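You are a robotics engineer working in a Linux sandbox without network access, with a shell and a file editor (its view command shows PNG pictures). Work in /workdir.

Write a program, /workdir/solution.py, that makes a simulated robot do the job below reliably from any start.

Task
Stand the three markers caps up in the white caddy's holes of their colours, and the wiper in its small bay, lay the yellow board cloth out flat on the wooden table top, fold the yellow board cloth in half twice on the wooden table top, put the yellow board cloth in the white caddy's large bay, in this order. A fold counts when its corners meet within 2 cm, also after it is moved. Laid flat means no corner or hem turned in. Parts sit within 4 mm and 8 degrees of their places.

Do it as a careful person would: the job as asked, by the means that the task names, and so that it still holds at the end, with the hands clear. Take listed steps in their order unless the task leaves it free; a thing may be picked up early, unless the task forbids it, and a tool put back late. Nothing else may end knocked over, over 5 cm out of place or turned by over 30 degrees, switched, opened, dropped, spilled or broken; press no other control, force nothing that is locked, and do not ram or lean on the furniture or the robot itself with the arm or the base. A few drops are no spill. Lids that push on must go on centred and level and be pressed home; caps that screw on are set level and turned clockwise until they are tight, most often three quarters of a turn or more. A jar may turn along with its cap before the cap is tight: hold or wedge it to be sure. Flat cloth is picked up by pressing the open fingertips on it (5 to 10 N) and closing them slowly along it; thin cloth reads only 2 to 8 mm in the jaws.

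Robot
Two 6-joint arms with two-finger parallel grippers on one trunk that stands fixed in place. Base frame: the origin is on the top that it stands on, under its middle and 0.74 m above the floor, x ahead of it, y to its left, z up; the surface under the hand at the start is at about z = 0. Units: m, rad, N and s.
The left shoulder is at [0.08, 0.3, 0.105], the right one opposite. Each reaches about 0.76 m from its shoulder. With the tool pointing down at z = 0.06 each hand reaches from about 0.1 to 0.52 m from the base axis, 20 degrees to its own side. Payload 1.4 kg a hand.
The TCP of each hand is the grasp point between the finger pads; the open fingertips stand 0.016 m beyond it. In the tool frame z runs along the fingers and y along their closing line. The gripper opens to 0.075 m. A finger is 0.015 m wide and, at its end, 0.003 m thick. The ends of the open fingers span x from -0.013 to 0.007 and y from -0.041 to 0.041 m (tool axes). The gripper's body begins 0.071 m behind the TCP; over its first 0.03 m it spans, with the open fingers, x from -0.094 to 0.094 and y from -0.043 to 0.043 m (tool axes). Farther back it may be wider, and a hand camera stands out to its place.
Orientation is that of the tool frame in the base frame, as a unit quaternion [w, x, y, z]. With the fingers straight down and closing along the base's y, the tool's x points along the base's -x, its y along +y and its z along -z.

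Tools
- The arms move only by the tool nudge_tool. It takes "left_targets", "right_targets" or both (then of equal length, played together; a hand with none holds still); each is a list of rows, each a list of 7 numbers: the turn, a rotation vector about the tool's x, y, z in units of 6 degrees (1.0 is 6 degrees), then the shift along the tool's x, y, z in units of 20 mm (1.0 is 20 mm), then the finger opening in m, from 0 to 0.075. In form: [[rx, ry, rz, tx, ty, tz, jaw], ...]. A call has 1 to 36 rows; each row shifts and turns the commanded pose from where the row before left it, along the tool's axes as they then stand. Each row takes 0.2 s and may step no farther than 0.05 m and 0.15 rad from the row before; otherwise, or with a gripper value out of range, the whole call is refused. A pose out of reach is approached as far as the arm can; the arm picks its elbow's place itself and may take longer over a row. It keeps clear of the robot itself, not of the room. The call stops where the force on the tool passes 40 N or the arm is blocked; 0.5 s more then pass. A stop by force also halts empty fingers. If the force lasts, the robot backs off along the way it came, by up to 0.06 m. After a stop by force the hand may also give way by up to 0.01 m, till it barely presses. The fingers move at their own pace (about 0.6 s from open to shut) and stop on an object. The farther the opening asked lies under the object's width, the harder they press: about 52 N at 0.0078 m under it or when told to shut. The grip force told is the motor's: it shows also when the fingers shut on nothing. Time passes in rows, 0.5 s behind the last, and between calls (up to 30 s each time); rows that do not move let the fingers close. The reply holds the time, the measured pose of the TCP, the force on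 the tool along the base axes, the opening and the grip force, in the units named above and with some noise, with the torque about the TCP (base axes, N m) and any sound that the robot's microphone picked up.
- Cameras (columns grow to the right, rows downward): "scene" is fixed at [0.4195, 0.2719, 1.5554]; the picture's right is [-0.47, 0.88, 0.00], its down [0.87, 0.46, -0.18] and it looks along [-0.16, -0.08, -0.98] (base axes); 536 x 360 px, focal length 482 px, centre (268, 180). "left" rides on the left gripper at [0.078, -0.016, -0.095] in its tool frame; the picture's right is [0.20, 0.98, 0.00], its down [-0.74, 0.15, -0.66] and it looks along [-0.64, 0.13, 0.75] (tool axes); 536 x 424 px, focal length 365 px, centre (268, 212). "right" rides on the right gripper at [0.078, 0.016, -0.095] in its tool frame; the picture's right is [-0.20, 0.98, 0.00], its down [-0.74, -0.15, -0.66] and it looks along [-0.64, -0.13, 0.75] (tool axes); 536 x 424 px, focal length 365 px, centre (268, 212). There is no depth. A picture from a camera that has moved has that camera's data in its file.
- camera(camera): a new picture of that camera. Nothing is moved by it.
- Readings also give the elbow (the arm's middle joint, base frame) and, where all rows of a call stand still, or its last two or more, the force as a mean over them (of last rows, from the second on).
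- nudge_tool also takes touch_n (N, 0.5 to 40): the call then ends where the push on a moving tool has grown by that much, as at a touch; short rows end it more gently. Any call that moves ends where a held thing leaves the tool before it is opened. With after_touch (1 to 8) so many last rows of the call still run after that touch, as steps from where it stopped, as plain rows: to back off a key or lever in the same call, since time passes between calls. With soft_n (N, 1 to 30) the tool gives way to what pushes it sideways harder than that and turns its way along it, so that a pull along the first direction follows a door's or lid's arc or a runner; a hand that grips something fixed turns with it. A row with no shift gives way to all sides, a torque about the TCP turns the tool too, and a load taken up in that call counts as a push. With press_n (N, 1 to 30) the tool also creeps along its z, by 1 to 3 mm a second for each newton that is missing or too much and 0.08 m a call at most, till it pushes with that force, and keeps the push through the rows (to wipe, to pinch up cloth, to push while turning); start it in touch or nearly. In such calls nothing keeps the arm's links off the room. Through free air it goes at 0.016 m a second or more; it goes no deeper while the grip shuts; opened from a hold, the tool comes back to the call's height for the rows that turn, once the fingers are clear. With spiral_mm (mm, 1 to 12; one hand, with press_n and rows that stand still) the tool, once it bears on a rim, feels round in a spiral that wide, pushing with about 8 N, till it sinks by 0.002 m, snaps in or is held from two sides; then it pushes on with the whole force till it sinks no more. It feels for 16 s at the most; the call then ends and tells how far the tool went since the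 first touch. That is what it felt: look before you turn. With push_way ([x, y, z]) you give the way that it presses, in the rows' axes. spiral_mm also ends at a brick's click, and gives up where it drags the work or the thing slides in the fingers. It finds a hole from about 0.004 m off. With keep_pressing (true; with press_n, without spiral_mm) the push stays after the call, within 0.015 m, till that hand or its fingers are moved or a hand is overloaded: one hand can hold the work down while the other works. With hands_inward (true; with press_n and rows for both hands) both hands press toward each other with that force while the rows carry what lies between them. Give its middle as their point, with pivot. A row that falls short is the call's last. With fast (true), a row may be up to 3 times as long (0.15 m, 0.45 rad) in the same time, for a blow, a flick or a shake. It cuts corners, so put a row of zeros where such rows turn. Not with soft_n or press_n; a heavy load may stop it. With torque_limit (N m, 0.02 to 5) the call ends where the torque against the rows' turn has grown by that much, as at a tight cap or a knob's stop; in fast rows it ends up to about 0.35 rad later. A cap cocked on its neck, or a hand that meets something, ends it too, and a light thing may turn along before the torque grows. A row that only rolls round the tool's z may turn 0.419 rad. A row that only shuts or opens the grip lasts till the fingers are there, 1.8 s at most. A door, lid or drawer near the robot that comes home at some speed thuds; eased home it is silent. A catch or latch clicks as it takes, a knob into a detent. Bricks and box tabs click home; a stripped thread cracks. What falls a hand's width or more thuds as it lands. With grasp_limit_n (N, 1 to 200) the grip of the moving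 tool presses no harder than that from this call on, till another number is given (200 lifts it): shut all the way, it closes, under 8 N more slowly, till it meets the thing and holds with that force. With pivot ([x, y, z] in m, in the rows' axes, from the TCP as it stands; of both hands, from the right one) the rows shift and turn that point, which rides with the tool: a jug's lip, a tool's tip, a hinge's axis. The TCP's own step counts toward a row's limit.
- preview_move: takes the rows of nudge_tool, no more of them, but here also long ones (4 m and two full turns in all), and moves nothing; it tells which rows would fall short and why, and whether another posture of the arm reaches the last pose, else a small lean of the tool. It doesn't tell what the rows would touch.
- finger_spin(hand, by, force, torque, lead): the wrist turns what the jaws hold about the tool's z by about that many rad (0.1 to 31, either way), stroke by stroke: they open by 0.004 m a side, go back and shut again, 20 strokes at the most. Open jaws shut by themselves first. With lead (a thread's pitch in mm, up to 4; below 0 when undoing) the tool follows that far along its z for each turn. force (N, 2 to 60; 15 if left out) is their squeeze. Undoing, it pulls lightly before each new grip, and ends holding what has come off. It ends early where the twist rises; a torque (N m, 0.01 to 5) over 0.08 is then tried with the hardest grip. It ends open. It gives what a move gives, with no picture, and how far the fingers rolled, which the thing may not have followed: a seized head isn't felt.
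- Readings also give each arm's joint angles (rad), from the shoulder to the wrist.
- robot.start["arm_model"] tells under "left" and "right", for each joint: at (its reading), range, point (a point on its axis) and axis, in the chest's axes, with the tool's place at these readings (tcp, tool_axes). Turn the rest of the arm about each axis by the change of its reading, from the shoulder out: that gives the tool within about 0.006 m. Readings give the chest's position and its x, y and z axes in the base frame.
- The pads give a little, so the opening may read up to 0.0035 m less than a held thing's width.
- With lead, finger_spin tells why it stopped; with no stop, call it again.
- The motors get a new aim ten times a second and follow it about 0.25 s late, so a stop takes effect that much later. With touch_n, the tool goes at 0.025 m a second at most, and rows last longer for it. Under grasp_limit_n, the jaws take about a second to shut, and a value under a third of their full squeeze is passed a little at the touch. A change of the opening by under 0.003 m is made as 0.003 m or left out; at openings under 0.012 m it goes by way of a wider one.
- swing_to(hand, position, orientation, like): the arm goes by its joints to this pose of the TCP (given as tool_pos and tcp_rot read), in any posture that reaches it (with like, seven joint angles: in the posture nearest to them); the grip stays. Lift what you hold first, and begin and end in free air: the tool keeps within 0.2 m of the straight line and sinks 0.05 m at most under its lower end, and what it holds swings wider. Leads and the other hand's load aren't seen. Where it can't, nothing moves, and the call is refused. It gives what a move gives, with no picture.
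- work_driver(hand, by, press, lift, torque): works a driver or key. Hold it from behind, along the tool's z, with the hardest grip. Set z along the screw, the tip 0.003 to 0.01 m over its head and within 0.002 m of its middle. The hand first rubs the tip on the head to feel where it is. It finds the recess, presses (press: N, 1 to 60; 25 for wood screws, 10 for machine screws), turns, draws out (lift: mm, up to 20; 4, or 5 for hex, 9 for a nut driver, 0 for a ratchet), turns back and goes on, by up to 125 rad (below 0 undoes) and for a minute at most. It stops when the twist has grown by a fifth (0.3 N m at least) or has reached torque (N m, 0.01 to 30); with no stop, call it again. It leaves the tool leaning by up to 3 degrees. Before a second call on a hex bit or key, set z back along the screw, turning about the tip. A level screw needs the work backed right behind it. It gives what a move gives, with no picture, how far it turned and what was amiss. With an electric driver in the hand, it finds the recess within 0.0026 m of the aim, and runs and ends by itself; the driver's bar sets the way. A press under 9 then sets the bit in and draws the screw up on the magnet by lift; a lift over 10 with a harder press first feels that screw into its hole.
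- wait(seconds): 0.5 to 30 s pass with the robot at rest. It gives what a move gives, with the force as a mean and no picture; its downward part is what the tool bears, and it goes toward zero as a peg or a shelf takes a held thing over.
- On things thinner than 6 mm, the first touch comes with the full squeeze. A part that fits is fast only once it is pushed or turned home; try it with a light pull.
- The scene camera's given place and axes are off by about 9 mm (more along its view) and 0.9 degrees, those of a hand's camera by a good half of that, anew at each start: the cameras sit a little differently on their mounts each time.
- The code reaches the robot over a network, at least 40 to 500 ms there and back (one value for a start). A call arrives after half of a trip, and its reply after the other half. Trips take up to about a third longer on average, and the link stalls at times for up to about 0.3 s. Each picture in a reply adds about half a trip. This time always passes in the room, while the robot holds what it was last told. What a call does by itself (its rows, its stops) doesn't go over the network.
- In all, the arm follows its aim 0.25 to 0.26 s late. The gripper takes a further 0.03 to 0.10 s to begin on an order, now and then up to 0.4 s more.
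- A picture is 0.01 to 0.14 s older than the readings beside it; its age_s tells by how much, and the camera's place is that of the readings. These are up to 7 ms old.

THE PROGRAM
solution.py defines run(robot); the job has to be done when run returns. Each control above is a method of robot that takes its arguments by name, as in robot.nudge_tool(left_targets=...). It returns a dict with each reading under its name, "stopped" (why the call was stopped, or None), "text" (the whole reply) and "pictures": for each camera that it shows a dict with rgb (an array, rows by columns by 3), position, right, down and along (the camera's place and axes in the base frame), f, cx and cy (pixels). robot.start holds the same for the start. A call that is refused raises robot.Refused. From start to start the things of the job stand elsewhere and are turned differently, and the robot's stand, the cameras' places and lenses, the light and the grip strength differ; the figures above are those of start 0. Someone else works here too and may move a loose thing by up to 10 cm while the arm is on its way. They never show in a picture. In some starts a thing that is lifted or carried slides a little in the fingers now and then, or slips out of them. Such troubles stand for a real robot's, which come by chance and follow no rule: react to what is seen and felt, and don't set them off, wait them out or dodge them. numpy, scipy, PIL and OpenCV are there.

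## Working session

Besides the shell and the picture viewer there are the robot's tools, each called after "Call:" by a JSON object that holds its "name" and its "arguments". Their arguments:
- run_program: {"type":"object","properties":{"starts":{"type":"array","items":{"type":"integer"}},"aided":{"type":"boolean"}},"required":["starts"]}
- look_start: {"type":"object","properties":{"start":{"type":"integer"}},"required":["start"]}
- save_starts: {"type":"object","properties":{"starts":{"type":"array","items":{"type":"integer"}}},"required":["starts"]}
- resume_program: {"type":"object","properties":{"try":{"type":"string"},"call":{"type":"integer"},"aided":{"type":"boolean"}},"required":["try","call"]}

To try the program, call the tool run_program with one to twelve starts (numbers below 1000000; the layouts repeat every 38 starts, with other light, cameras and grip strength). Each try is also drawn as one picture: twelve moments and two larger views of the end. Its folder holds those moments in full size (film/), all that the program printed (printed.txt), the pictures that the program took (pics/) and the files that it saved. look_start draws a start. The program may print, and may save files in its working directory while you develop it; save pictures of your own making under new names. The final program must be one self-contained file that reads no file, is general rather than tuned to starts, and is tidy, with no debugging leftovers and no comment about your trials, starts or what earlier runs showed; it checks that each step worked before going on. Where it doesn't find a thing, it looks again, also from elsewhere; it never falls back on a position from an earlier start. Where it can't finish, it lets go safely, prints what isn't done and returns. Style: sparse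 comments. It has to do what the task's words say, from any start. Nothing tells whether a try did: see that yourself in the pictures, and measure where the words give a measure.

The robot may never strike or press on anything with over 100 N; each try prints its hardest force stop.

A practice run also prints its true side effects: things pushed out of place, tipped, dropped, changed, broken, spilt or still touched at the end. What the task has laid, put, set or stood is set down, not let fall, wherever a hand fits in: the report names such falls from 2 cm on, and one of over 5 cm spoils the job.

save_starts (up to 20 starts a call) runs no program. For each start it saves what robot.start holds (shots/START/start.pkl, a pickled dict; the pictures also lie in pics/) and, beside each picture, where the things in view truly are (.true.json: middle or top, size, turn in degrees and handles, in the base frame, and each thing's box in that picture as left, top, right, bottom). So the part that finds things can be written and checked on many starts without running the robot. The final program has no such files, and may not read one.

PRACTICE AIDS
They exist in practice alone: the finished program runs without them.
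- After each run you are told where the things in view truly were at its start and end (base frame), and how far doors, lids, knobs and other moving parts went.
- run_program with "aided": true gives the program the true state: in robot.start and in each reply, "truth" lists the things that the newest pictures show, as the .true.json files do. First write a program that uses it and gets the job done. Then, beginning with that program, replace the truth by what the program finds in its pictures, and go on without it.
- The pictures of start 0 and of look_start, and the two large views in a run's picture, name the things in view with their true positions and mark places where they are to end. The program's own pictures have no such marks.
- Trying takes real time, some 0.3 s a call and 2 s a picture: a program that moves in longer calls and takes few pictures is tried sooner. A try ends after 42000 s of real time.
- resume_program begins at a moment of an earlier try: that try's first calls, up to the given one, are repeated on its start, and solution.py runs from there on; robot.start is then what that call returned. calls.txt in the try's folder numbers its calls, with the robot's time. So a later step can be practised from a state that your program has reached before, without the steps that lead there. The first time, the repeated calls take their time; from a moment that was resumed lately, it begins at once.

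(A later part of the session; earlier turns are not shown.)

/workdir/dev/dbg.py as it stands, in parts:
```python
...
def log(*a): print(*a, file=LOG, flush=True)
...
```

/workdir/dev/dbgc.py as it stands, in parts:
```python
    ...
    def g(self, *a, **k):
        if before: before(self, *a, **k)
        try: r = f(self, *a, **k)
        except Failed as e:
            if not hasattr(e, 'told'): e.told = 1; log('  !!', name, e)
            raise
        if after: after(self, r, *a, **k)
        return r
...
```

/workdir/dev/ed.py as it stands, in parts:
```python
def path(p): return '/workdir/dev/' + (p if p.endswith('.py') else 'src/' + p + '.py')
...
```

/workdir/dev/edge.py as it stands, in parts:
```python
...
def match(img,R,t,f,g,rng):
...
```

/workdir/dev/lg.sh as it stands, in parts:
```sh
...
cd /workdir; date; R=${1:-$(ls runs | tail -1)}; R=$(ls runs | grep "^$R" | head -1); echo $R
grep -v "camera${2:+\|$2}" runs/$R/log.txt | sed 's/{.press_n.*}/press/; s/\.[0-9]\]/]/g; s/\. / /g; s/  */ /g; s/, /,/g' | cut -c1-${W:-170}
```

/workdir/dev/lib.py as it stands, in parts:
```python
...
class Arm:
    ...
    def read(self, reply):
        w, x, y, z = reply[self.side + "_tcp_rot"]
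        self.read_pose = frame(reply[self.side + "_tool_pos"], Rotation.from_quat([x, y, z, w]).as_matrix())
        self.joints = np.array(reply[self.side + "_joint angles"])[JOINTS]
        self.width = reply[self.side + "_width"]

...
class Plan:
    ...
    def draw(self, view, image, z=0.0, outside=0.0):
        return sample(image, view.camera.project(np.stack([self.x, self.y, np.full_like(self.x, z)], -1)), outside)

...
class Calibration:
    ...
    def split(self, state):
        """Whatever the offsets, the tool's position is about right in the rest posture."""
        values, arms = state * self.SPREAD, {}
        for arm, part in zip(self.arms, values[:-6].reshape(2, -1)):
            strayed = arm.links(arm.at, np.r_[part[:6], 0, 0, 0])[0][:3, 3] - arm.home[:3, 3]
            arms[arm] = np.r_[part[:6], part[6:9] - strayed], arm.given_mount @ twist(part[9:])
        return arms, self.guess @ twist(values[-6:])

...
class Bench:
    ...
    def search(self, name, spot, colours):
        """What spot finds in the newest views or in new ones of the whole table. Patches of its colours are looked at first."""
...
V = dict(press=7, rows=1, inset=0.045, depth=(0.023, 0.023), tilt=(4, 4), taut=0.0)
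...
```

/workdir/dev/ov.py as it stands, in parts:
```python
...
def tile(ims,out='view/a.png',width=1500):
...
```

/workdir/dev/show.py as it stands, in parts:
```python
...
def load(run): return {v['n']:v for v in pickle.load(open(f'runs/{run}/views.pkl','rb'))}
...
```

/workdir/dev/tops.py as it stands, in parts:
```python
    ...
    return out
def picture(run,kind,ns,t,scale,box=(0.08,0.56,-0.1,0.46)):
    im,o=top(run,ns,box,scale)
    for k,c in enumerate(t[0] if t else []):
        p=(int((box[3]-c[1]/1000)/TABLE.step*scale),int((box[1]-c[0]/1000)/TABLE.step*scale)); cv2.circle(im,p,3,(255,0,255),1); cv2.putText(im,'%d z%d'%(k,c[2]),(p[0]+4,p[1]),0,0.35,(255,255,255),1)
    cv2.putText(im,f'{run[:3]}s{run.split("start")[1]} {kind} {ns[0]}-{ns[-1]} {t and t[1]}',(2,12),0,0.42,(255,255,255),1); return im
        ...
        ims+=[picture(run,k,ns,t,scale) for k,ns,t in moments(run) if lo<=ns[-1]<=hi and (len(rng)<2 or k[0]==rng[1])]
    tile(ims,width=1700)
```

View /workdir/view/a.png

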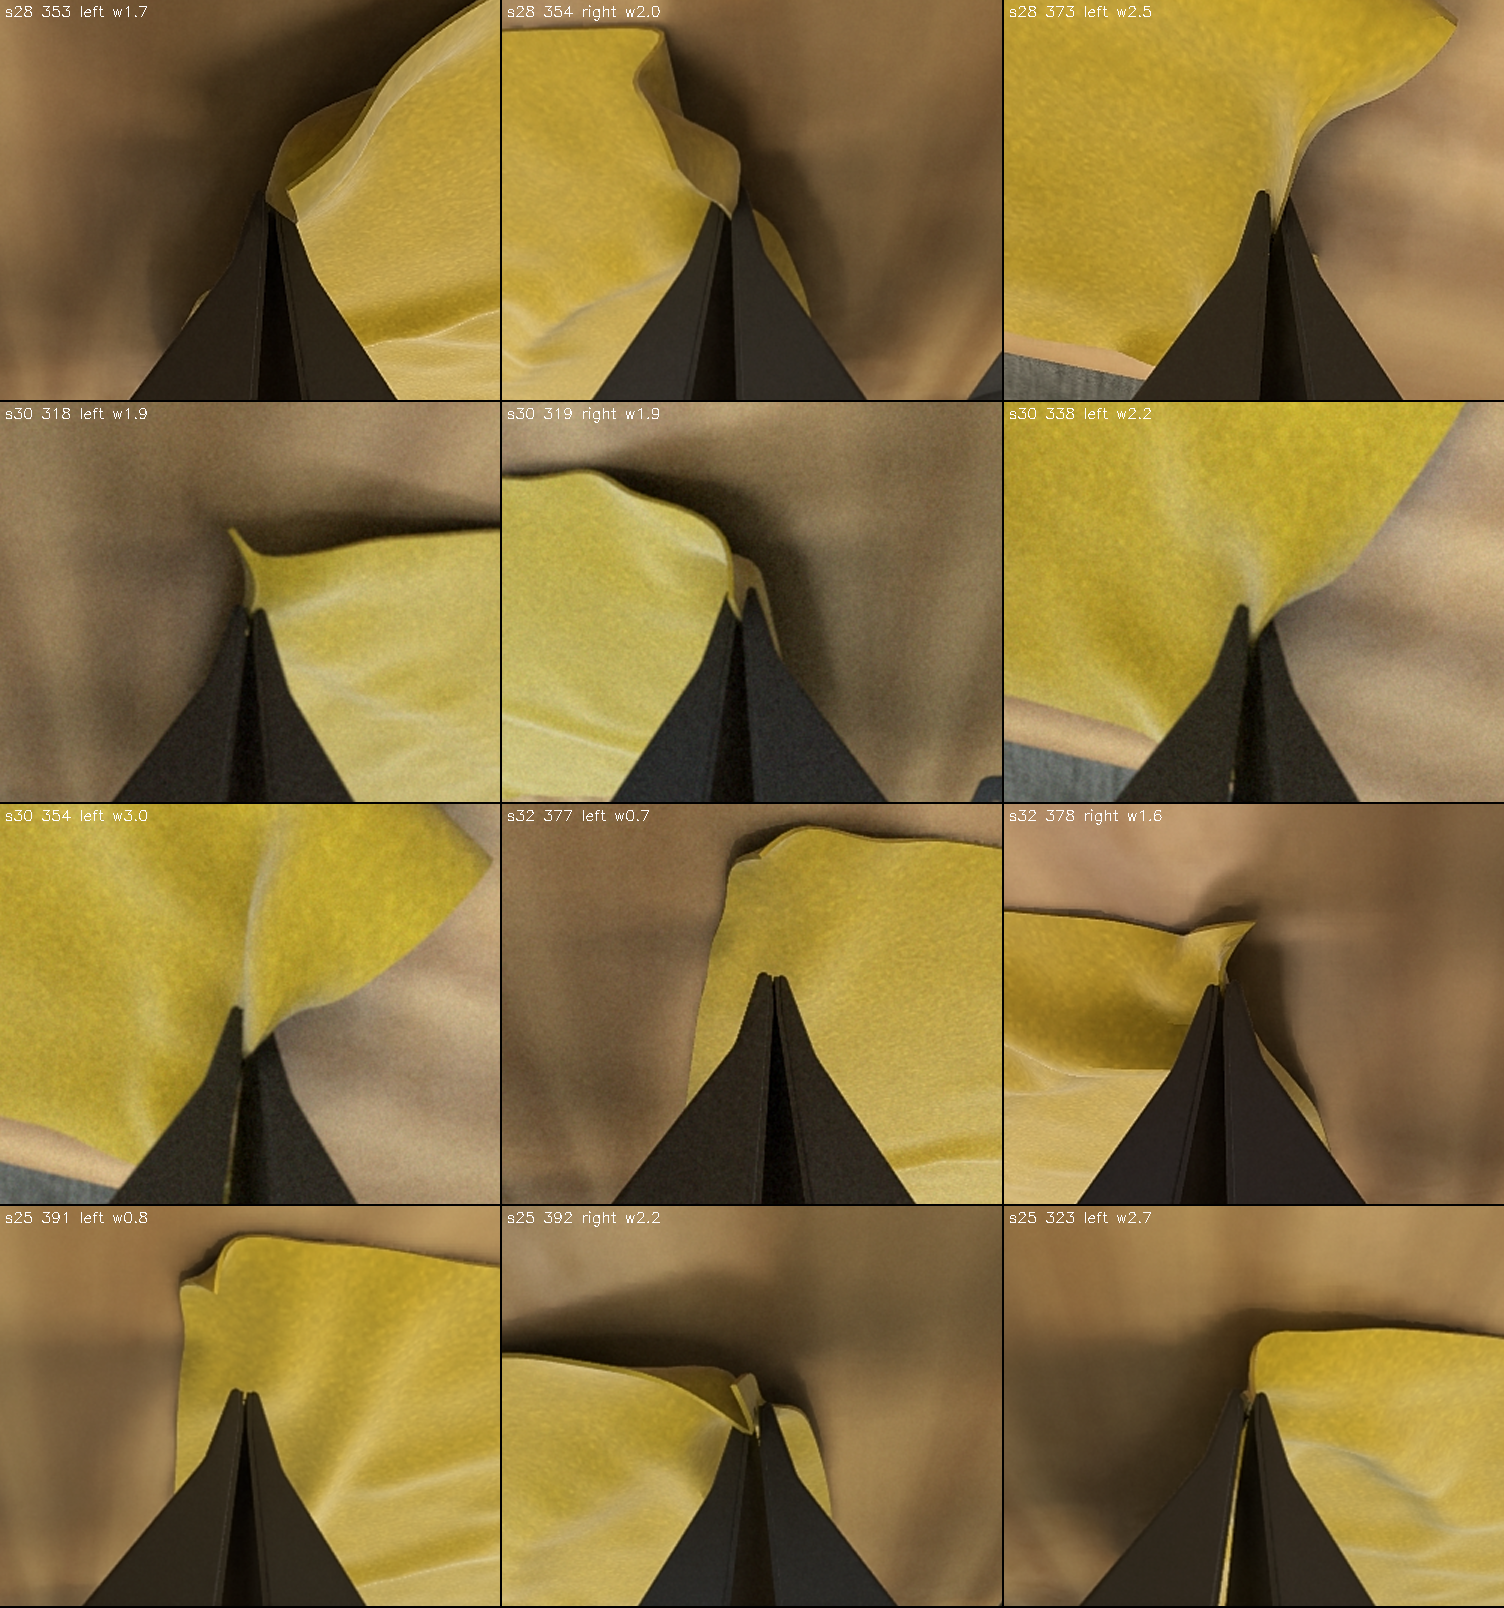

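```bash
cd /workdir; awk '/^== fold_once call 310/,/^== fold_again call 330/' runs/052_start30/log.txt | sed 's/{.press_n.*}/press/' | cut -c1-170 | head -28; grep -B3 "^== fold_once call 310" runs/052_start30/log.txt | cut -c1-170; grep -B6 "^== fold_once call 310" runs/052_start30/log.txt | grep TRUTH; for s in 21 22 23 24 25 26 27 28 29 30 31 32; do python3 - <<EOF
import re,numpy as np
L=open('/workdir/runs/052_start$s/log.txt').read()
o=[]
for a in 'lr':
    w=[(float(x),float(g)) for x,g in re.findall(r' '+a+r'\d+ \[[^\]]*\] w(-?[\d.]+) g(\d+)',L)]
    op=[x for x,g in w if x>73]; cl=sorted(x for x,g in w if x<1.25 and g>30)
    o.append(f"{a} open {np.mean(op):.2f}+-{np.std(op):.2f} low {cl[:3]}..{cl[-3:]} n{len(cl)}")
print($s,*o)
EOF
done; python3 dev/show.py 052_start30 0.75 321 322 $(python3 -c "print()") && cp view/a.png view/b.png && python3 dev/show.py 052_start28 0.75 356 357 && python3 -c "
import cv2,numpy as np
a=cv2.imread('/workdir/view/a.png');b=cv2.imread('/workdir/view/b.png');cv2.imwrite('/workdir/view/a.png',np.hstack([b[:,:810],a[:,:810]]))"
```

```text
== fold_once call 310 03:02:58
VARIANT {'press': 4, 'rows': 4, 'inset': 0.018, 'depth': (0.012, 0.012), 'tilt': (4, 8), 'taut': 0.008, 'side': 0}
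== take_hem call 310 03:02:58
311 t515.6 l15 [181.5 244.9  76.1] w16.6 g0 f1 roll3.7 r15 [184.4  -5.9  70.6] w17.4 g0 f2 roll-8.3   left hand out of reach, approached as far as the arm can: row 14 (ro
312 camera left
  sight [178, 245, 0] [-2, 0, 0]
313 camera right
  sight [183, -4, 0] [-3, 0, 0]
314 t518.3 l6 [179.3 246.6  18. ] w17.0 g0 f9 roll4.6 r6 [181.8  -6.7  19.2] w17.4 g0 f9 roll-8.2   
315 t519.4 l2 [179.2 246.6  18. ] w16.6 g0 f7 roll4.6 r2 [181.6  -6.7  19.4] w17.4 g0 f6 roll-8.2 press  
316 t521.9 l4 [185.6 244.7  17.8] w1.9 g44 f7 roll5.2 r4 [182.8  -2.5  18.5] w1.9 g36 f6 roll-8.4 press  
317 t523.2 l3 [180.2 246.   43.9] w1.9 g44 f-3 roll3.8 r3 [182.5  -2.3  41.1] w1.9 g35 f-1 roll-8.2   
318 camera left
319 camera right
  TRUTH closed [[[458, -32, 3], [184, -16, 36], [174, 267, 21], [451, 253, 8]], 0.95, 0.036]
320 t526.7 l10 [370.5 250.3  96.3] w1.9 g44 f-1 roll0.8 r10 [383.    0.6  98.3] w1.9 g35 f-2 roll-0.1   
321 camera left
322 camera right
323 t529.4 l6 [447.8 243.8  29.8] w1.9 g44 f1 roll1.1 r6 [466.9  -2.2  29. ] w1.9 g36 f-1 roll0.2   
324 t530.7 l1 [448.2 244.1  29.9] w40.0 g0 f-0 roll1.1 r1 [467.4  -3.8  29. ] w39.6 g0 f0 roll0.3   
325 t532.0 l3 [446.5 246.   74. ] w40.0 g0 f-1 roll0.5 r3 [467.4  -2.9  72.1] w39.6 g0 f-2 roll1.0   
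  met [[449, 261, 0], [474, -19, 0]]
326 t535.8 l14 [349.7 256.8 126.6] w74.7 g0 f0 roll-0.2 r14 [369.6 -37.1 125.8] w74.7 g0 f-0 roll0.1   
327 camera left
328 camera right
329 t538.5 l4 [409.4 160.7 126.4] w74.7 g0 f-3 roll0.2   
330 camera left
  TRUTH measured [[[463, -33, 1], [484, -22, 3], [464, 264, 19], [450, 253, 8]], 0.5, 0.019]
  share 0.99
  quad 0.99 [[178, 263], [183, -22], [474, -19], [458, 271]] [285, 291, 290, 280] dents [3, 4, 12, 5] [0 0 2 1]
  flat? True handy? True
== fold_once call 310 03:02:58
  TRUTH measured [[[477, -21, 3], [180, -25, 6], [176, 267, 1], [458, 263, 8]], 1.0, 0.008]
21 l open 74.87+-0.16 low []..[] n0 r open 74.96+-0.14 low [0.0, 0.0]..[0.0, 0.0] n2
22 l open 74.92+-0.16 low [0.0, 0.0, 0.0]..[0.0, 0.0, 0.0] n8 r open 74.89+-0.21 low [0.0, 0.0, 0.0]..[0.0, 0.0, 0.0] n12
23 l open 74.86+-0.11 low []..[] n0 r open 74.74+-0.15 low []..[] n0
24 l open 74.96+-0.07 low [0.0, 0.0, 0.0]..[0.0, 1.1, 1.1] n5 r open 74.88+-0.15 low []..[] n0
25 l open 74.93+-0.14 low [0.0, 0.0, 0.0]..[0.0, 0.3, 0.5] n8 r open 74.95+-0.13 low [0.0, 0.0, 0.0]..[0.0, 0.0, 0.0] n8
26 l open 74.92+-0.20 low [0.0, 0.0, 0.0]..[0.0, 0.0, 0.0] n4 r open 74.79+-0.27 low [0.4]..[0.4] n1
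27 l open 74.84+-0.20 low [0.0, 0.0, 0.5]..[0.5, 0.8, 0.8] n5 r open 74.95+-0.13 low [0.0, 0.0, 0.0]..[0.0, 0.0, 0.8] n7
28 l open 74.89+-0.16 low [0.0, 0.0, 0.0]..[0.0, 0.0, 0.0] n3 r open 74.98+-0.06 low [0.0, 0.0, 0.0]..[0.0, 0.0, 0.0] n7
29 l open 75.00+-0.21 low [0.0, 0.0, 0.0]..[0.9, 0.9, 0.9] n10 r open 74.93+-0.23 low [0.0, 0.0, 0.0]..[0.0, 0.6, 0.9] n8
30 l open 74.98+-0.18 low [0.0, 0.0, 0.0]..[0.0, 0.0, 0.0] n6 r open 74.87+-0.26 low [0.7, 0.7, 0.7]..[0.7, 0.7, 0.7] n4
31 l open 74.92+-0.17 low [0.0, 0.0, 0.0]..[0.0, 0.6, 0.6] n5 r open 74.94+-0.12 low []..[] n0
32 l open 74.92+-0.16 low []..[] n0 r open 74.92+-0.16 low [0.0, 0.0, 0.6]..[0.0, 0.6, 0.7] n4
```

View /workdir/view/a.png

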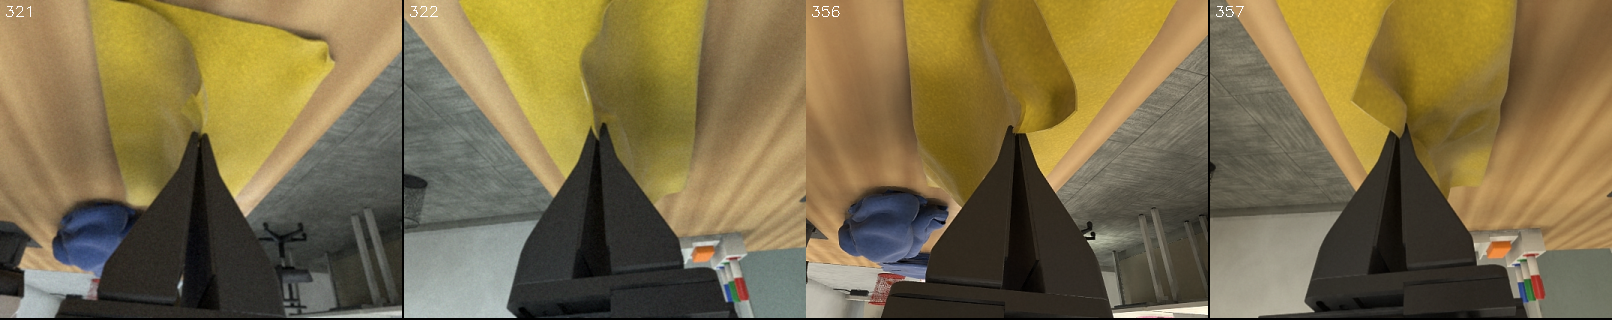

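```bash
cd /workdir; for a in "32 370 386" "25 384 400"; do set -- $a; awk -v lo=$2 -v hi=$3 '$1+0>=lo&&$1+0<=hi{p=1} $1+0>hi{p=0} p' runs/052_start$1/log.txt | grep -v camera | sed 's/{.press_n.*}/press/' | cut -c1-200; done
```

```text
370 t598.3 l14 [195.1 254.   45.8] w25.0 g0 f2 roll4.2 r14 [172.   15.7  48.5] w17.4 g0 f1 roll-8.1   
  sight [187, 254, 0] [-2, 0, 0]
  sight [170, 17, 0] [1, 0, 0]
373 t600.5 l4 [191.3 255.8  21.2] w25.2 g1 f13 roll3.8 r4 [171.3  14.   18.7] w17.3 g0 f7 roll-8.0   
374 t601.6 l2 [191.4 255.5  21.7] w25.1 g0 f11 roll3.8 r2 [171.4  13.9  18.7] w17.3 g0 f7 roll-8.0 press  
375 t607.9 l4 [191.4 255.1  21.1] w1.0 g2 f8 roll4.0 r4 [175.5  19.9  18. ] w1.6 g60 f9 roll-9.2 press  
376 t609.2 l3 [190.5 255.   46.7] w0.7 g0 f-3 roll3.7 r3 [173.3  12.9  33.9] w1.6 g59 f-1 roll-8.3   
  TRUTH closed [[[480, 251, 2], [450, -42, 3], [169, -3, 10], [191, 272, 11]], 0.96, 0.027]
379 t612.4 l10 [384.8 247.8 100. ] w0.7 g0 f-2 roll0.3 r10 [365.   -6.   98.5] w1.6 g60 f-2 roll-1.0   
382 t614.9 l6 [464.  240.   27.9] w0.7 g0 f-1 roll0.3 r6 [443.9 -16.6  28.5] w1.6 g60 f0 roll-0.4   
383 t616.0 l1 [465.6 239.5  27.4] w39.7 g0 f-0 roll0.3 r1 [445.  -16.5  28.5] w39.6 g0 f0 roll-0.1   
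384 t617.3 l3 [465.2 240.1  72.9] w39.7 g0 f-2 roll-0.4 r3 [445.  -16.3  78. ] w39.6 g0 f-1 roll-0.1   
  met [[474, 256, 0], [453, -31, 0]]
385 t620.8 l14 [363.4 257.7 126.3] w74.7 g0 f1 roll-0.6 r14 [349.6 -54.9 120.9] w74.6 g0 f1 roll0.5   
384 t572.5 l10 [197.3 241.   46.9] w28.6 g0 f1 roll4.4 r10 [212.    9.8  45.3] w25.0 g0 f1 roll-0.4   
  sight [189, 239, 0] [-5, 0, 0]
  sight [199, 11, 0] [-1, 0, 0]
387 t574.4 l4 [192.4 241.7  21.4] w28.8 g0 f12 roll4.0 r4 [206.9   9.8  18.3] w25.0 g0 f6 roll-0.4   
388 t575.4 l2 [192.2 241.8  21.5] w28.8 g0 f9 roll4.0 r2 [206.8   9.7  18.3] w25.0 g0 f7 roll-0.4 press  
389 t582.2 l4 [193.5 240.6  20.4] w1.3 g2 f9 roll4.0 r4 [208.1  13.2  18. ] w2.2 g25 f9 roll-0.5 press  
390 t583.4 l3 [190.7 241.8  44.9] w0.8 g0 f-1 roll3.6 r3 [206.8   7.8  30.9] w2.2 g25 f-2 roll0.6  stopped in row 3 (left hand): the held thing left the tool; the comman 
  TRUTH closed [[[208, -13, 24], [182, 259, 12], [461, 290, 1], [477, -1, 1]], 0.96, 0.026]
393 t586.4 l10 [370.5 260.3  97.3] w0.8 g0 f0 roll0.5 r10 [387.9  25.6  99.1] w2.2 g25 f-3 roll0.3   
396 t588.9 l6 [449.  261.4  26.6] w0.8 g0 f-0 roll0.6 r6 [456.1  22.4  24.6] w2.2 g26 f0 roll1.6   
397 t589.9 l1 [450.7 260.9  26.9] w39.8 g0 f-0 roll0.6 r1 [460.5  25.2  24.2] w40.3 g0 f-1 roll0.7   
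398 t591.2 l3 [448.7 260.7  71.4] w39.8 g0 f0 roll0.1 r3 [456.3  22.7  61.8] w40.3 g0 f-3 roll-2.0   
  met [[459, 289, 0], [474, -1, 0]]
399 t595.0 l15 [356.3 280.8 128.4] w74.9 g0 f2 roll-0.4 r15 [361.7 -22.4 132.4] w75.0 g0 f2 roll0.2   
```

```bash
cd /workdir; python3 dev/tops.py 1.35 052_start22:280-432:m 052_start25:252-375:m 052_start28:196-310:m 052_start30:176-312:m 052_start32:260-446:m 052_start26:191-206:m 052_start24:470-486:m 052_start29:383-444:m 052_start31:398-416:m; python3 -c "
import cv2;print(cv2.imread('/workdir/view/a.png').shape)"
```

```text
(2934, 1518, 3)
```

```bash
cd /workdir; sed -i 's/box=(0.08,0.56,-0.1,0.46)/box=(0.12,0.54,-0.08,0.36)/; s/width=1700/width=2000/' dev/tops.py; python3 dev/tops.py 1.25 052_start22:280-432:m 052_start25:252-375:m 052_start28:196-310:m 052_start30:176-312:m 052_start32:260-446:m 052_start26:191-206:m 052_start24:470-486:m 052_start29:383-444:m 052_start31:398-416:m; python3 -c "
import cv2;print(cv2.imread('/workdir/view/a.png').shape)"
```

```text
(1320, 1937, 3)
```

View /workdir/view/a.png

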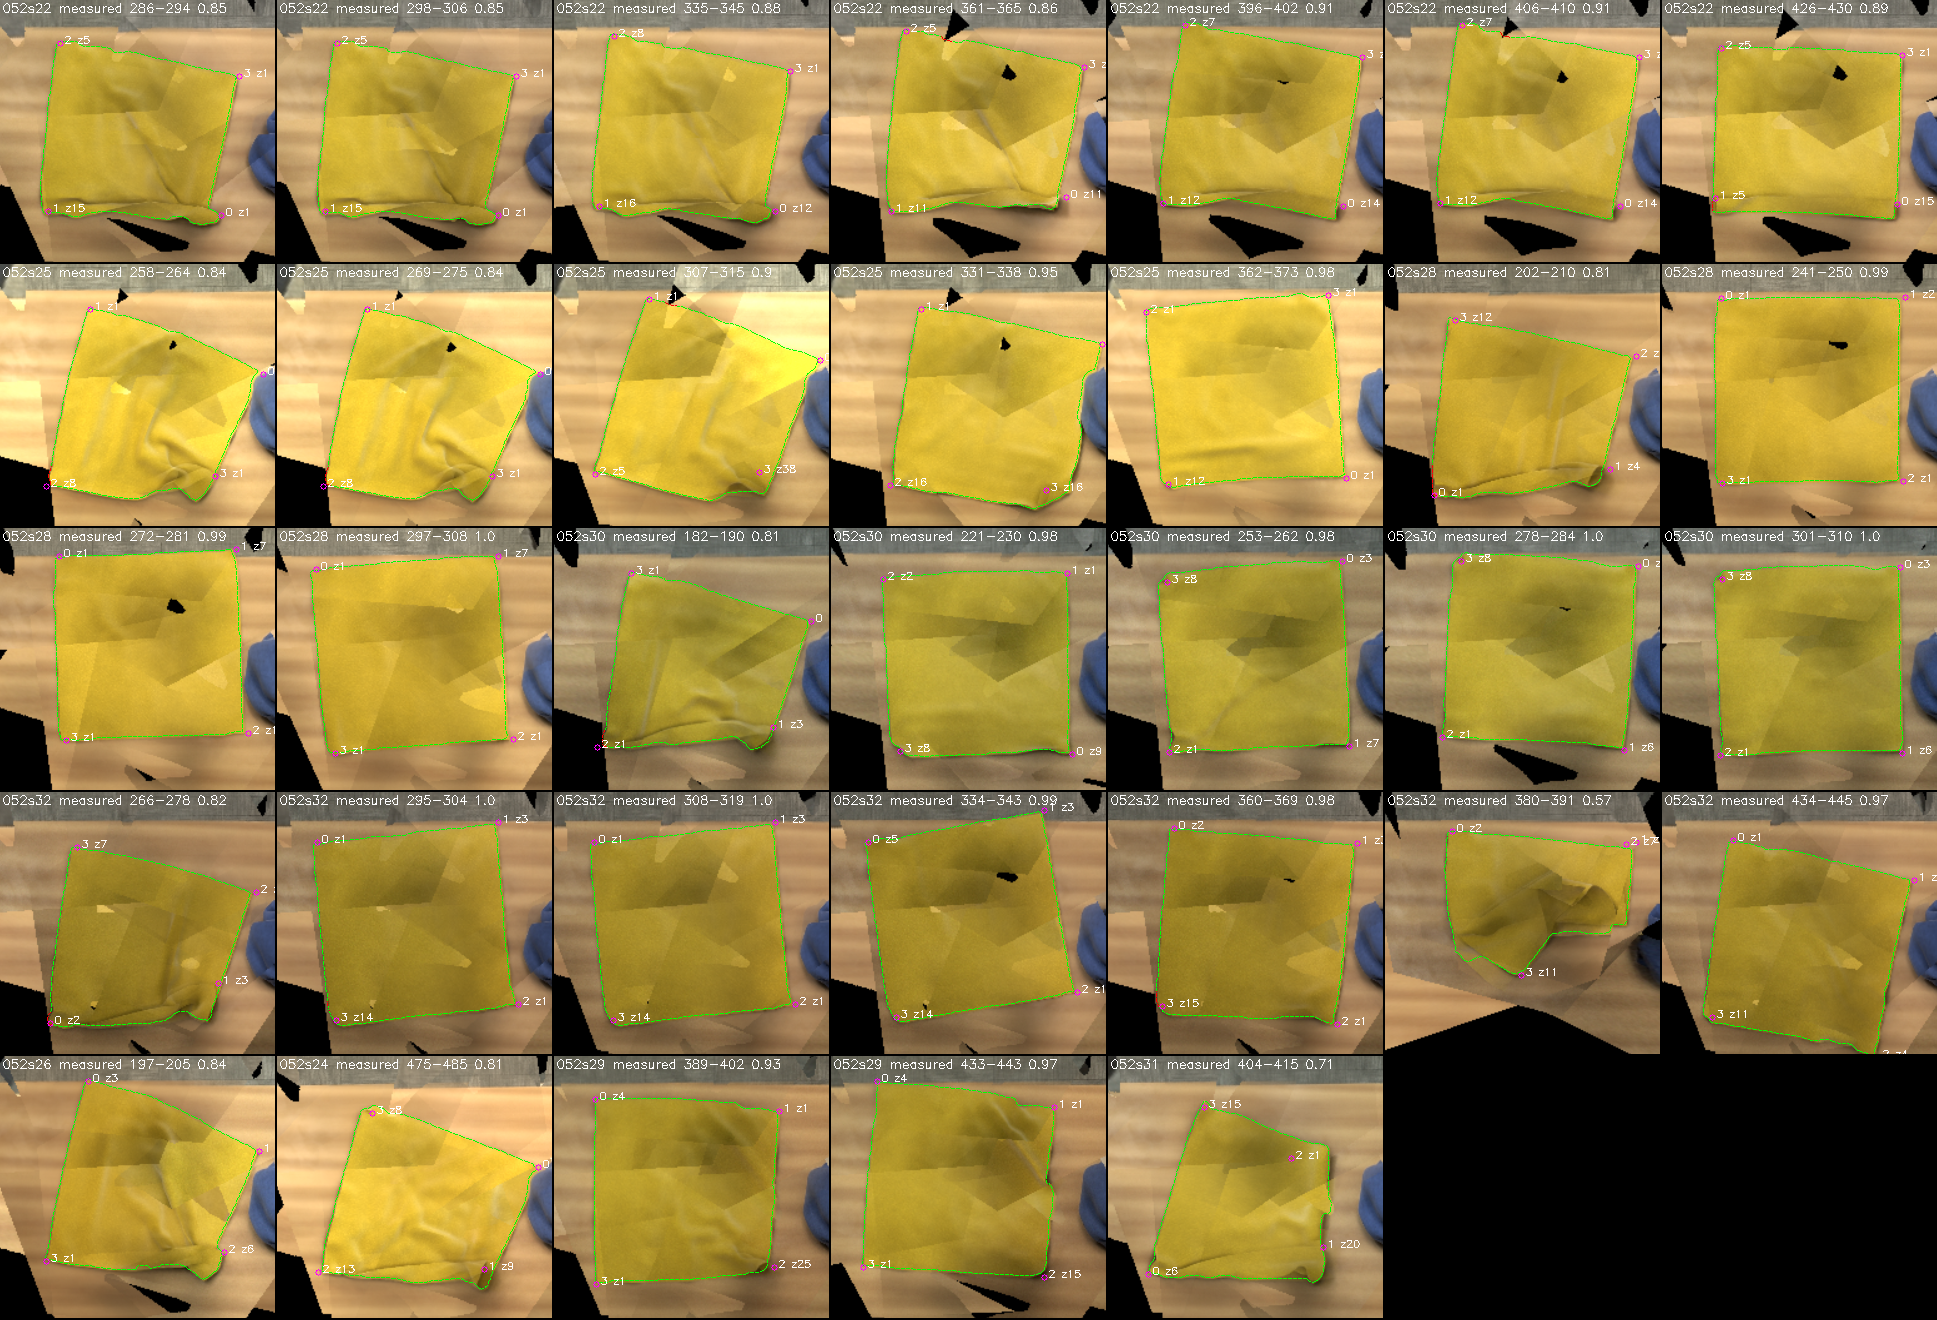

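```bash
cd /workdir; cat > dev/t44.py <<'EOF'
import sys; sys.path.insert(0,'dev'); from show import *
ims=[]
for a in sys.argv[1:]:
    r,ns=a.split(':'); run=r if '_' in r else '052_start'+r; V=load(run)
    for n in ns.split(','):
        n=min((k for k in V if V[k]["side"]),key=lambda k:abs(k-int(n))); v=V[n]; im=draw(v,0.62,[]); im=im[::-1,::-1].copy(); cv2.putText(im,f"s{r} {n} w{v['reply'][v['side']+'_width']*1000:.1f}",(4,16),0,0.5,(255,255,255),1); ims.append(im)
tile(ims,width=2000)
EOF
python3 dev/t44.py 21:139,141,143 22:172,174,176 23:176,178,182 26:136,138,142 28:175,177,181 32:239,241,245
```

```text
(no output)
```

View /workdir/view/a.png

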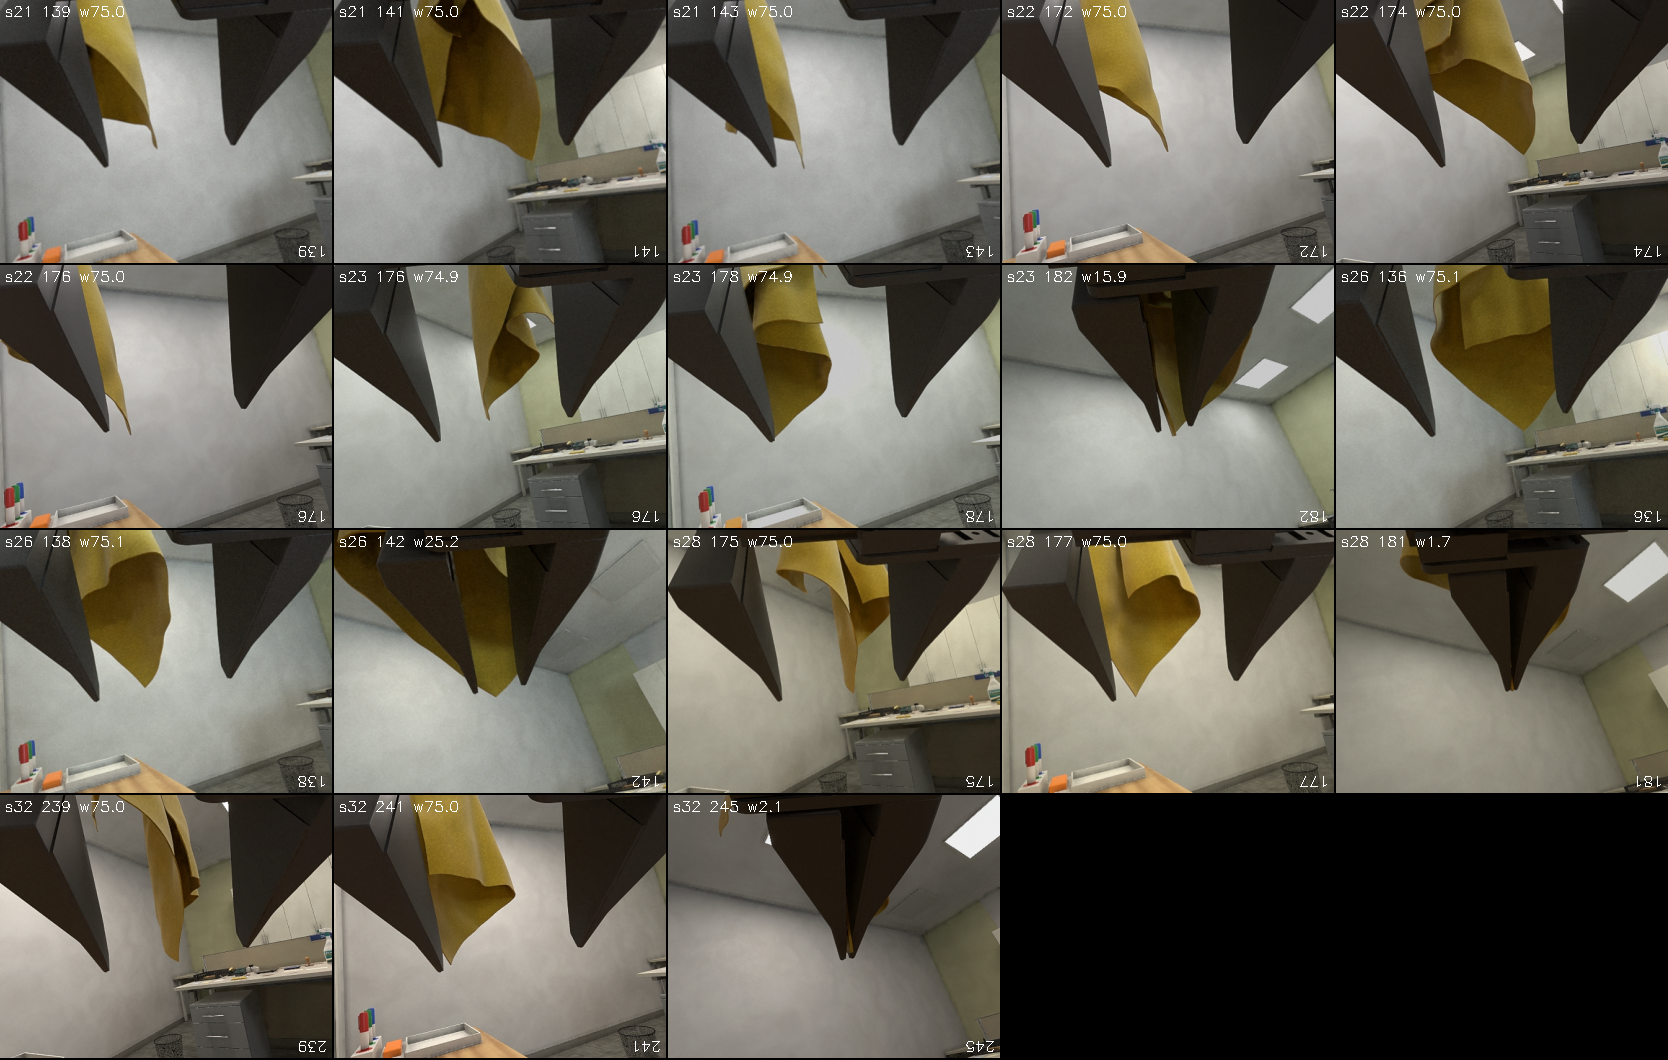

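```bash
cd /workdir; cat > dev/t45.py <<'EOF'
import re,glob,sys
for d in sorted(glob.glob('runs/%s_start*'%sys.argv[1])):
    L=open(d+'/log.txt').read().splitlines(); st=''
    for i,l in enumerate(L):
        if l.startswith('=='): st=l.split()[1]
        if '!!' in l and re.search(sys.argv[2],l):
            prev=[x for x in L[max(0,i-6):i] if re.match(r'\d+ t',x)][-int(sys.argv[3]):]
            print(d[-2:],st,l.strip()[:40]); 
            for x in prev: print('    ',re.sub(r' +',' ',re.sub(r'\.\d\b| roll\S+| f-?\d+','',x))[:330])
EOF
python3 dev/t45.py 052 "fell short|stopped on its way" 1;python3 dev/t45.py 052 "slipped" 2
```

```text
21 set_down !! carry the arm fell short
     333 t625 l5 [268 106 146] w2 g54 left hand out of reach, approached as far as the arm can: row 1 (row 1: the arm would meet the other arm; short by 0.012 m and 0.035 rad)
24 set_down !! carry the arm fell short
     200 t307 l5 [268 111 166] w2 g53 left hand out of reach, approached as far as the arm can: row 1 (row 1: the arm would meet the other arm; short by 0.013 m and 0.017 rad)
24 unfurl !! carry the arm fell short
     296 t459 l3 [570 274 347] w3 g52 r3 [533 61 304] w32 g52 
24 set_down !! carry the arm fell short
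     421 t654 r6 [298 116 162] w1 g32 right hand out of reach, approached as far as the arm can: row 2 (row 2: the arm would meet the other arm; short by 0.019 m and 0.035 rad)
27 set_down !! measure an arm was stopped on its way
     138 t243 l10 [247 190 125] w74 g0 r10 [396 45. 256] w75 g0 right hand out of reach, approached as far as the arm can: row 1 (row 1: the arm would meet the other arm; short by 0.01 m and 0.035 rad)
27 set_down !! carry the arm fell short
     166 t278 l17 [309 133. 519] w3 g59 left hand out of reach, approached as far as the arm can: row 1 (row 1: the arm would meet the other arm; short by 0.015 m and 0.07 rad)
27 set_down !! measure an arm was stopped on its way
     172 t284 l16 [311 133 557] w75 g0 r16 [300 157 402] w75 g0 stopped in row 1 (left hand): the arm was blocked (arm near the other right hand out of reach, approached as far as the arm can: row 1 (row 1: the arm would meet the other arm; short by 0.012 m and 0.052 rad)
27 set_down !! carry the arm fell short
     220 t353 l4 [268 115 129] w2 g59 left hand out of reach, approached as far as the arm can: row 1 (row 1: the arm would meet the other arm; short by 0.013 m and 0.017 rad)
27 set_down !! carry the arm fell short
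     265 t426 r9 [345 153 141. ] w1 g59 
27 unfurl !! carry the arm fell short
     306 t500 l4 [584 320 349] w1 g55 r4 [523 3 295. ] w8 g24 
29 set_down !! carry the arm fell short
     268 t458 l6 [272 123 193] w1 g54 left hand out of reach, approached as far as the arm can: row 1 (row 1: the arm would meet the other arm; short by 0.014 m and 0.052 rad)
29 set_down !! carry the arm fell short
     316 t541 l6 [271 125 177] w2 g54 left hand out of reach, approached as far as the arm can: row 1 (row 1: the arm would meet the other arm; short by 0.012 m and 0.017 rad)
21 unfurl !! carry the cloth slipped out
     361 t678 r4 [302 221 332] w32 g54 
     363 t682 l14 [453 318 355] w1 g54 r14 [403 55 355] w0 g40 stopped in row 11 (right hand): the held thing left the tool; the comm 
24 lay !! carry the cloth slipped out
     416 t648 l3 [354 231 36] w1 g54 
     418 t650 l15 [350 254 225] w0 g38 r15 [293 70 221] w1 g32 stopped in row 7 (left hand): the held thing left the tool; the comman 
25 unfurl !! carry the cloth slipped out
     427 t647 l14 [575. 293 347] w2 g58 r14 [530 51 324] w7 g10 
     429 t650 l15 [551 355 149] w2 g59 r15 [507 27. 168] w0 g22 stopped in row 7 (right hand): the held thing left the tool; the comma 
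26 lay !! carry the cloth slipped out
     220 t349 l3 [484 178 36] w2 g51 
     222 t354 l14 [536 221 342] w2 g51 r14 [542 11 348] w0 g51 
27 unfurl !! carry the cloth slipped out
     130 t228 l14 [578 294 348] w1 g59 r14 [525 10 300] w0 g38 
     131 t230 l3 [588 420 318] w1 g59 r3 [529 -20 351] w0 g22 stopped in row 3 (right hand): the held thing left the tool; the comma 
27 lay !! carry the cloth slipped out
     260 t412 l3 [390 164 35] w0 g59 
     262 t417 l18 [540 245 358] w0 g59 r18 [539 19 355. ] w1 g59 
```

```bash
cd /workdir; sed -n '1,125p' dev/src/c_vision.py; cat dev/src/f_bench.py | sed -n '1,105p'
```

```text
WOOD = np.array([0.17, 0.0, -0.31])
COLOURS = ("red", "green", "blue")
FINGERTIP = np.array([0.0055, 0.0016, 0.0165])
FINGER_FACES = (
    [(0.006, 0, 0.017), (0.006, 0.0035, 0.017), (0.006, 0.0075, -0.01), (0.005, 0.026, -0.047), (0.008, 0.027, -0.085),
     (0.008, 0, -0.085)],
    [(0.006, 0, 0.017), (-0.006, 0, 0.015), (-0.0215, 0, -0.002), (-0.043, 0, -0.038), (-0.045, 0, -0.07),
     (0.008, 0, -0.085)])


def sample(image, pixels, outside=0.0):
    flat = np.ascontiguousarray(pixels, np.float32).reshape(-1, pixels.shape[-2], 2)
    values = cv2.remap(image, flat, None, cv2.INTER_LINEAR, borderValue=(outside,) * 4)
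    return values.reshape(pixels.shape[:-1] + image.shape[2:])


def finger_points(points, width, sign):
    return (np.array(points, float) + [0, width / 2, 0]) * [1, sign, 1]


class View:
    """A picture, the pose that it was taken from, and its colours relative to white."""

    def __init__(self, picture, arm=None, cast=None):
        self.picture, self.arm = picture, arm
        self.grey = cv2.GaussianBlur(picture["rgb"].astype(np.float32), (0, 0), 0.6)
        self.log = np.log(self.grey + 4) - np.float32(0 if cast is None else cast)
        self.clear = np.ones(self.grey.shape[:2], np.float32)
        self.measured = given_pose(picture) if arm is None else None
        if arm is not None:
            self.joints, self.width = arm.joints, arm.width
            self.read_pose = given_pose(picture) @ inverse(arm.given_mount)
            self.mask_fingers()

    def mask_fingers(self):
        fingers = np.zeros(self.clear.shape, np.uint8)
        for sign in (-1, 1):
            for face in FINGER_FACES:
                outline = self.tool_camera.project(finger_points(face, self.width, sign))
                cv2.fillPoly(fingers, [np.round(outline).astype(np.int32)], 1)
        fingers[int(self.tool_camera.project([0.022, 0.0, -0.071])[1]):] = 1
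        self.clear = np.float32(1 - cv2.dilate(fingers, np.ones((7, 7), np.uint8)))

    def hide(self, points, radius):
        """Marks as out of sight what lies behind balls around these points."""
        camera = self.camera
        for point in points:
            depth = (point - camera.position) @ camera.pose[:3, 2]
            if depth > radius + 0.005:
                cv2.circle(self.clear, np.round(camera.project(point)).astype(int).tolist(), int(radius * camera.f / depth), 0, -1)

    def without(self, colour):
        """This view with all that has the colour marked as out of sight."""
        view = copy(self)
        view.clear = self.clear * (cv2.dilate(self.likeness(colour), np.ones((9, 9), np.uint8)) < 0.5)
        return view

    @property
    def tool_camera(self):
        return Camera(self.arm.mount, self.picture)

    @property
    def camera(self):
        if self.measured is not None:
            return Camera(self.measured, self.picture)
        return Camera(self.arm.correction(self.joints) @ self.read_pose @ self.arm.mount, self.picture)

    def likeness(self, colour):
        """From 0 to 1 for each pixel; 0.5 is the colour's border."""
        a, b = self.log[..., 0] - self.log[..., 1], self.log[..., 2] - self.log[..., 1]
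        margin = {
            "red": lambda: np.minimum(a + 0.7 * b, a - b) - 0.3,
            "green": lambda: -a - np.maximum(b, 0) * 1.5 - 0.22,
            "blue": lambda: b - np.maximum(a, 0) - 0.25,
            "orange": lambda: np.minimum(a - 0.37, -b - 0.25),
            "yellow": lambda: -b - 1.2 * np.maximum(np.abs(a - 0.14) - 0.08, 0) - 0.55,
            "wood": lambda: 0.17 - np.hypot(a - WOOD[0], b - WOOD[2]),
            "white": lambda: 0.16 - np.hypot(a, b),
        }[colour]()
        return np.float32(np.clip(0.5 + 2.5 * margin, 0, 1))

    def blobs(self, colour, z, smallest, largest):
        """Outlines, on the plane at height z, of the patches of a colour with an area in this range."""
        mask = np.uint8(self.likeness(colour) * self.clear > 0.5)
        mask = cv2.morphologyEx(mask, cv2.MORPH_CLOSE, np.ones((3, 3), np.uint8))
        camera, found = self.camera, []
        for contour in cv2.findContours(mask, cv2.RETR_EXTERNAL, cv2.CHAIN_APPROX_NONE)[0]:
            if len(contour) >= 6:
                blob = Blob(contour[:, 0], camera, z)
                blob.cut = bool(sample(self.clear, blob.pixels[:, None] + [[2, 0], [-2, 0], [0, 2], [0, -2]]).min() < 0.5)
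                if smallest < blob.area < largest:
                    found.append(blob)
        return found


def find_fingertip(brightness, expected):
    """The pixel of the dark finger's tip near the expected one, or None."""
    x, y = np.round(expected).astype(int)
    if y < 50 or not 50 < x < brightness.shape[1] - 50:
        return None
    window = cv2.resize(brightness[y - 50:y + 70, x - 50:x + 50], None, fx=4, fy=4)
    dark, light = np.percentile(window, 3), np.median(window[:60])
    labels = ndimage.label(window < 0.6 * dark + 0.4 * light)[0]
    if light < 1.6 * dark or not labels[-1].any():
        return None
    rows, columns = np.nonzero(labels == np.bincount(labels[-1])[1:].argmax() + 1)
    top = columns[rows < rows.min() + 12]
    if rows.min() < 8 or np.ptp(top) > 56 or np.ptp(columns[rows < rows.min() + 60]) > 110:
        return None
    return np.array([(top.mean() + 0.5) / 4 + x - 50.5, rows.min() / 4 + y - 50.5])


class Blob:
    def __init__(self, pixels, camera, z):
        self.pixels, self.cut = pixels, False
        self.outline = camera.on_plane(pixels, z)
        moments = cv2.moments(np.float32(self.outline[:, :2] * 1000))
        total = max(moments["m00"], 1e-6)
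        self.area = total * 1e-6
        self.centre = np.array([moments["m10"] / total / 1000, moments["m01"] / total / 1000, z])
        self.axis = 0.5 * np.arctan2(2 * moments["mu11"], moments["mu20"] - moments["mu02"])




# Joint readings from which each hand's camera sees the caddy; the first joint counts from the caddy's bearing.
CADDY_POSTURES = {
    "left": [[0.73, -0.28, 2.33, 0.67, 2.73, -1.47], [0.47, 0.12, 1.74, 1.36, 2.15, -0.2], [-0.19, 0.3, 1.36, 1.33, 1.48, -1.36],
             [-0.17, 0.5, 1.17, 1.39, 1.71, 0.68], [-0.88, 0.28, 1.67, 1.16, 0.63, 0.23], [-0.83, -0.28, 1.95, 0.83, 1.03, 1.76]],
    "right": [[-0.06, 0.61, 0.97, 0.6, 2.06, -1.83], [-0.27, 0.55, 1.16, 0.51, 1.42, -1.84], [-0.25, 0.5, 1.45, -0.07, 1.54, -1.91],
              [-0.34, 0.85, 1.15, -0.04, 0.47, 1.53]]}


class Bench:
    """Finds the things on the table."""

    def __init__(self, robot):
        self.body = Body(robot)
        self.left, self.right = self.body.left, self.body.right
        self.casts, self.views = {}, []
        self.caddy, self.hole_colours = None, None

    def look(self, arm=None):
        name = "scene" if arm is None else arm.side
        picture = self.body.call("camera", camera=name)["pictures"][name]
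        if name not in self.casts:
            self.casts[name] = colour_cast([View(picture, arm)])
        view = View(picture, arm, self.casts[name])
        self.views = [view] + self.views[:9]
        return view

    def look_over(self, arm, point, yaw=None, back=0.04):
        yaw = bearing(point - arm.base) if yaw is None else yaw
        out = at_height(point, 0) - back * heading(yaw) - arm.base
        place = arm.base + unit(out) * max(np.linalg.norm(out), 0.13) + 0.125 * UP
        self.body.travel({arm: arm.within_reach(pointing(place, yaw))})
        return self.look(arm)

    def search(self, name, spot, colours):
        """What spot finds in the newest views or in new ones of the whole table. Patches of its colours are looked at first."""
        arm, views, visited = self.left, list(self.views), [UP]
        places = [arm.base + reach * heading(rad(angle))
                  for reach, angles in ((0.3, (-15, 20, 55, -50, 85)), (0.18, (70, 10, -50)), (0.4, (-55, -25, 5, 35, 65))) for angle in angles]
        for _ in range(24):
            for view in views:
                found = spot(view)
                if found is not None:
                    return found
            clues = [blob.centre for view in views for colour in colours for blob in view.blobs(colour, 0.012, 2.5e-4, 6e-3)]
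            places = [clue for clue in clues if 0.12 < distance(clue, arm.base) < 0.5 and clue[1] > 0 and not self.is_placed(clue)] + places
            places = [place for place in places if min(distance(place, other) for other in visited) > 0.035]
            if not places:
                break
            visited.append(places[0])
            arm.jaw = JAW_OPEN
            views = [self.look_over(arm, places[0], back=0.075), self.look()]
        raise Failed(f"the {name} was not found")

    def is_placed(self, point):
        return self.caddy is not None and on_holes(self.caddy, point)

    def survey(self):
        """Finds the caddy and calibrates both arms on it."""
        for _ in range(3):
            self.body.park(self.right)
            self.views = []
            first = self.look_over(self.left, self.left.base + 0.3 * heading(rad(-35)))
            self.look()
            rough, self.hole_colours = self.search("caddy", rough_caddy, ["green"])
            calibration = Calibration([self.left, self.right], rough)
            views = self.circle_caddy(calibration, first)
            views += self.circle_caddy(calibration, self.look_over(self.right, self.right.base + 0.42 * heading(rad(65))))
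            self.body.park(self.right)
            calibration.solve()
            calibration.sightings, calibration.rings = [], []
            for view in views:
                calibration.add_edges(view)
            if np.sum(calibration.solve() < 2.5) >= len(views) - 1:
                self.caddy = calibration.caddy
                return
        raise Failed("the caddy could not be measured")

    def circle_caddy(self, calibration, first):
        arm, views = first.arm, []
        calibration.add_fingers(first)
        calibration.solve()
        for posture in CADDY_POSTURES[arm.side]:
            self.body.travel({arm: posture + np.eye(6)[0] * bearing(calibration.caddy[:3, 3] - arm.base) * arm.axes[0, 2]})
            views.append(self.look(arm))
            calibration.add_fingers(views[-1])
            calibration.add_rings(views[-1], self.hole_colours)
            calibration.solve()
            calibration.add_edges(views[-1], search=len(views) < 3)
        return views

    def caddy_in(self, view):
        """The caddy's pose as this view sees it, or None."""
        view = view.without("orange").without("yellow")
        fit = fit_caddy(view, self.caddy, spread=CALIBRATED)
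        if fit.share < 0.55:
            guess = caddy_at_rings(view, self.caddy, self.hole_colours)
            others = [fit_caddy(view, guess, spread=CALIBRATED), fit_caddy(view, guess, search=True)]
            fit = max(zip([fit] + others, (0.05, 0.05, -0.1)), key=lambda pair: pair[0].share + pair[1])[0]
        if fit.share < 0.42 or fit.count < 30:
            return None
        if distance(fit.pose[:3, 3], self.caddy[:3, 3]) > 0.008:
            self.caddy = flat_frame(*fit.pose[:2, 3], bearing(fit.pose[:3, 0]))
        return fit.pose
```

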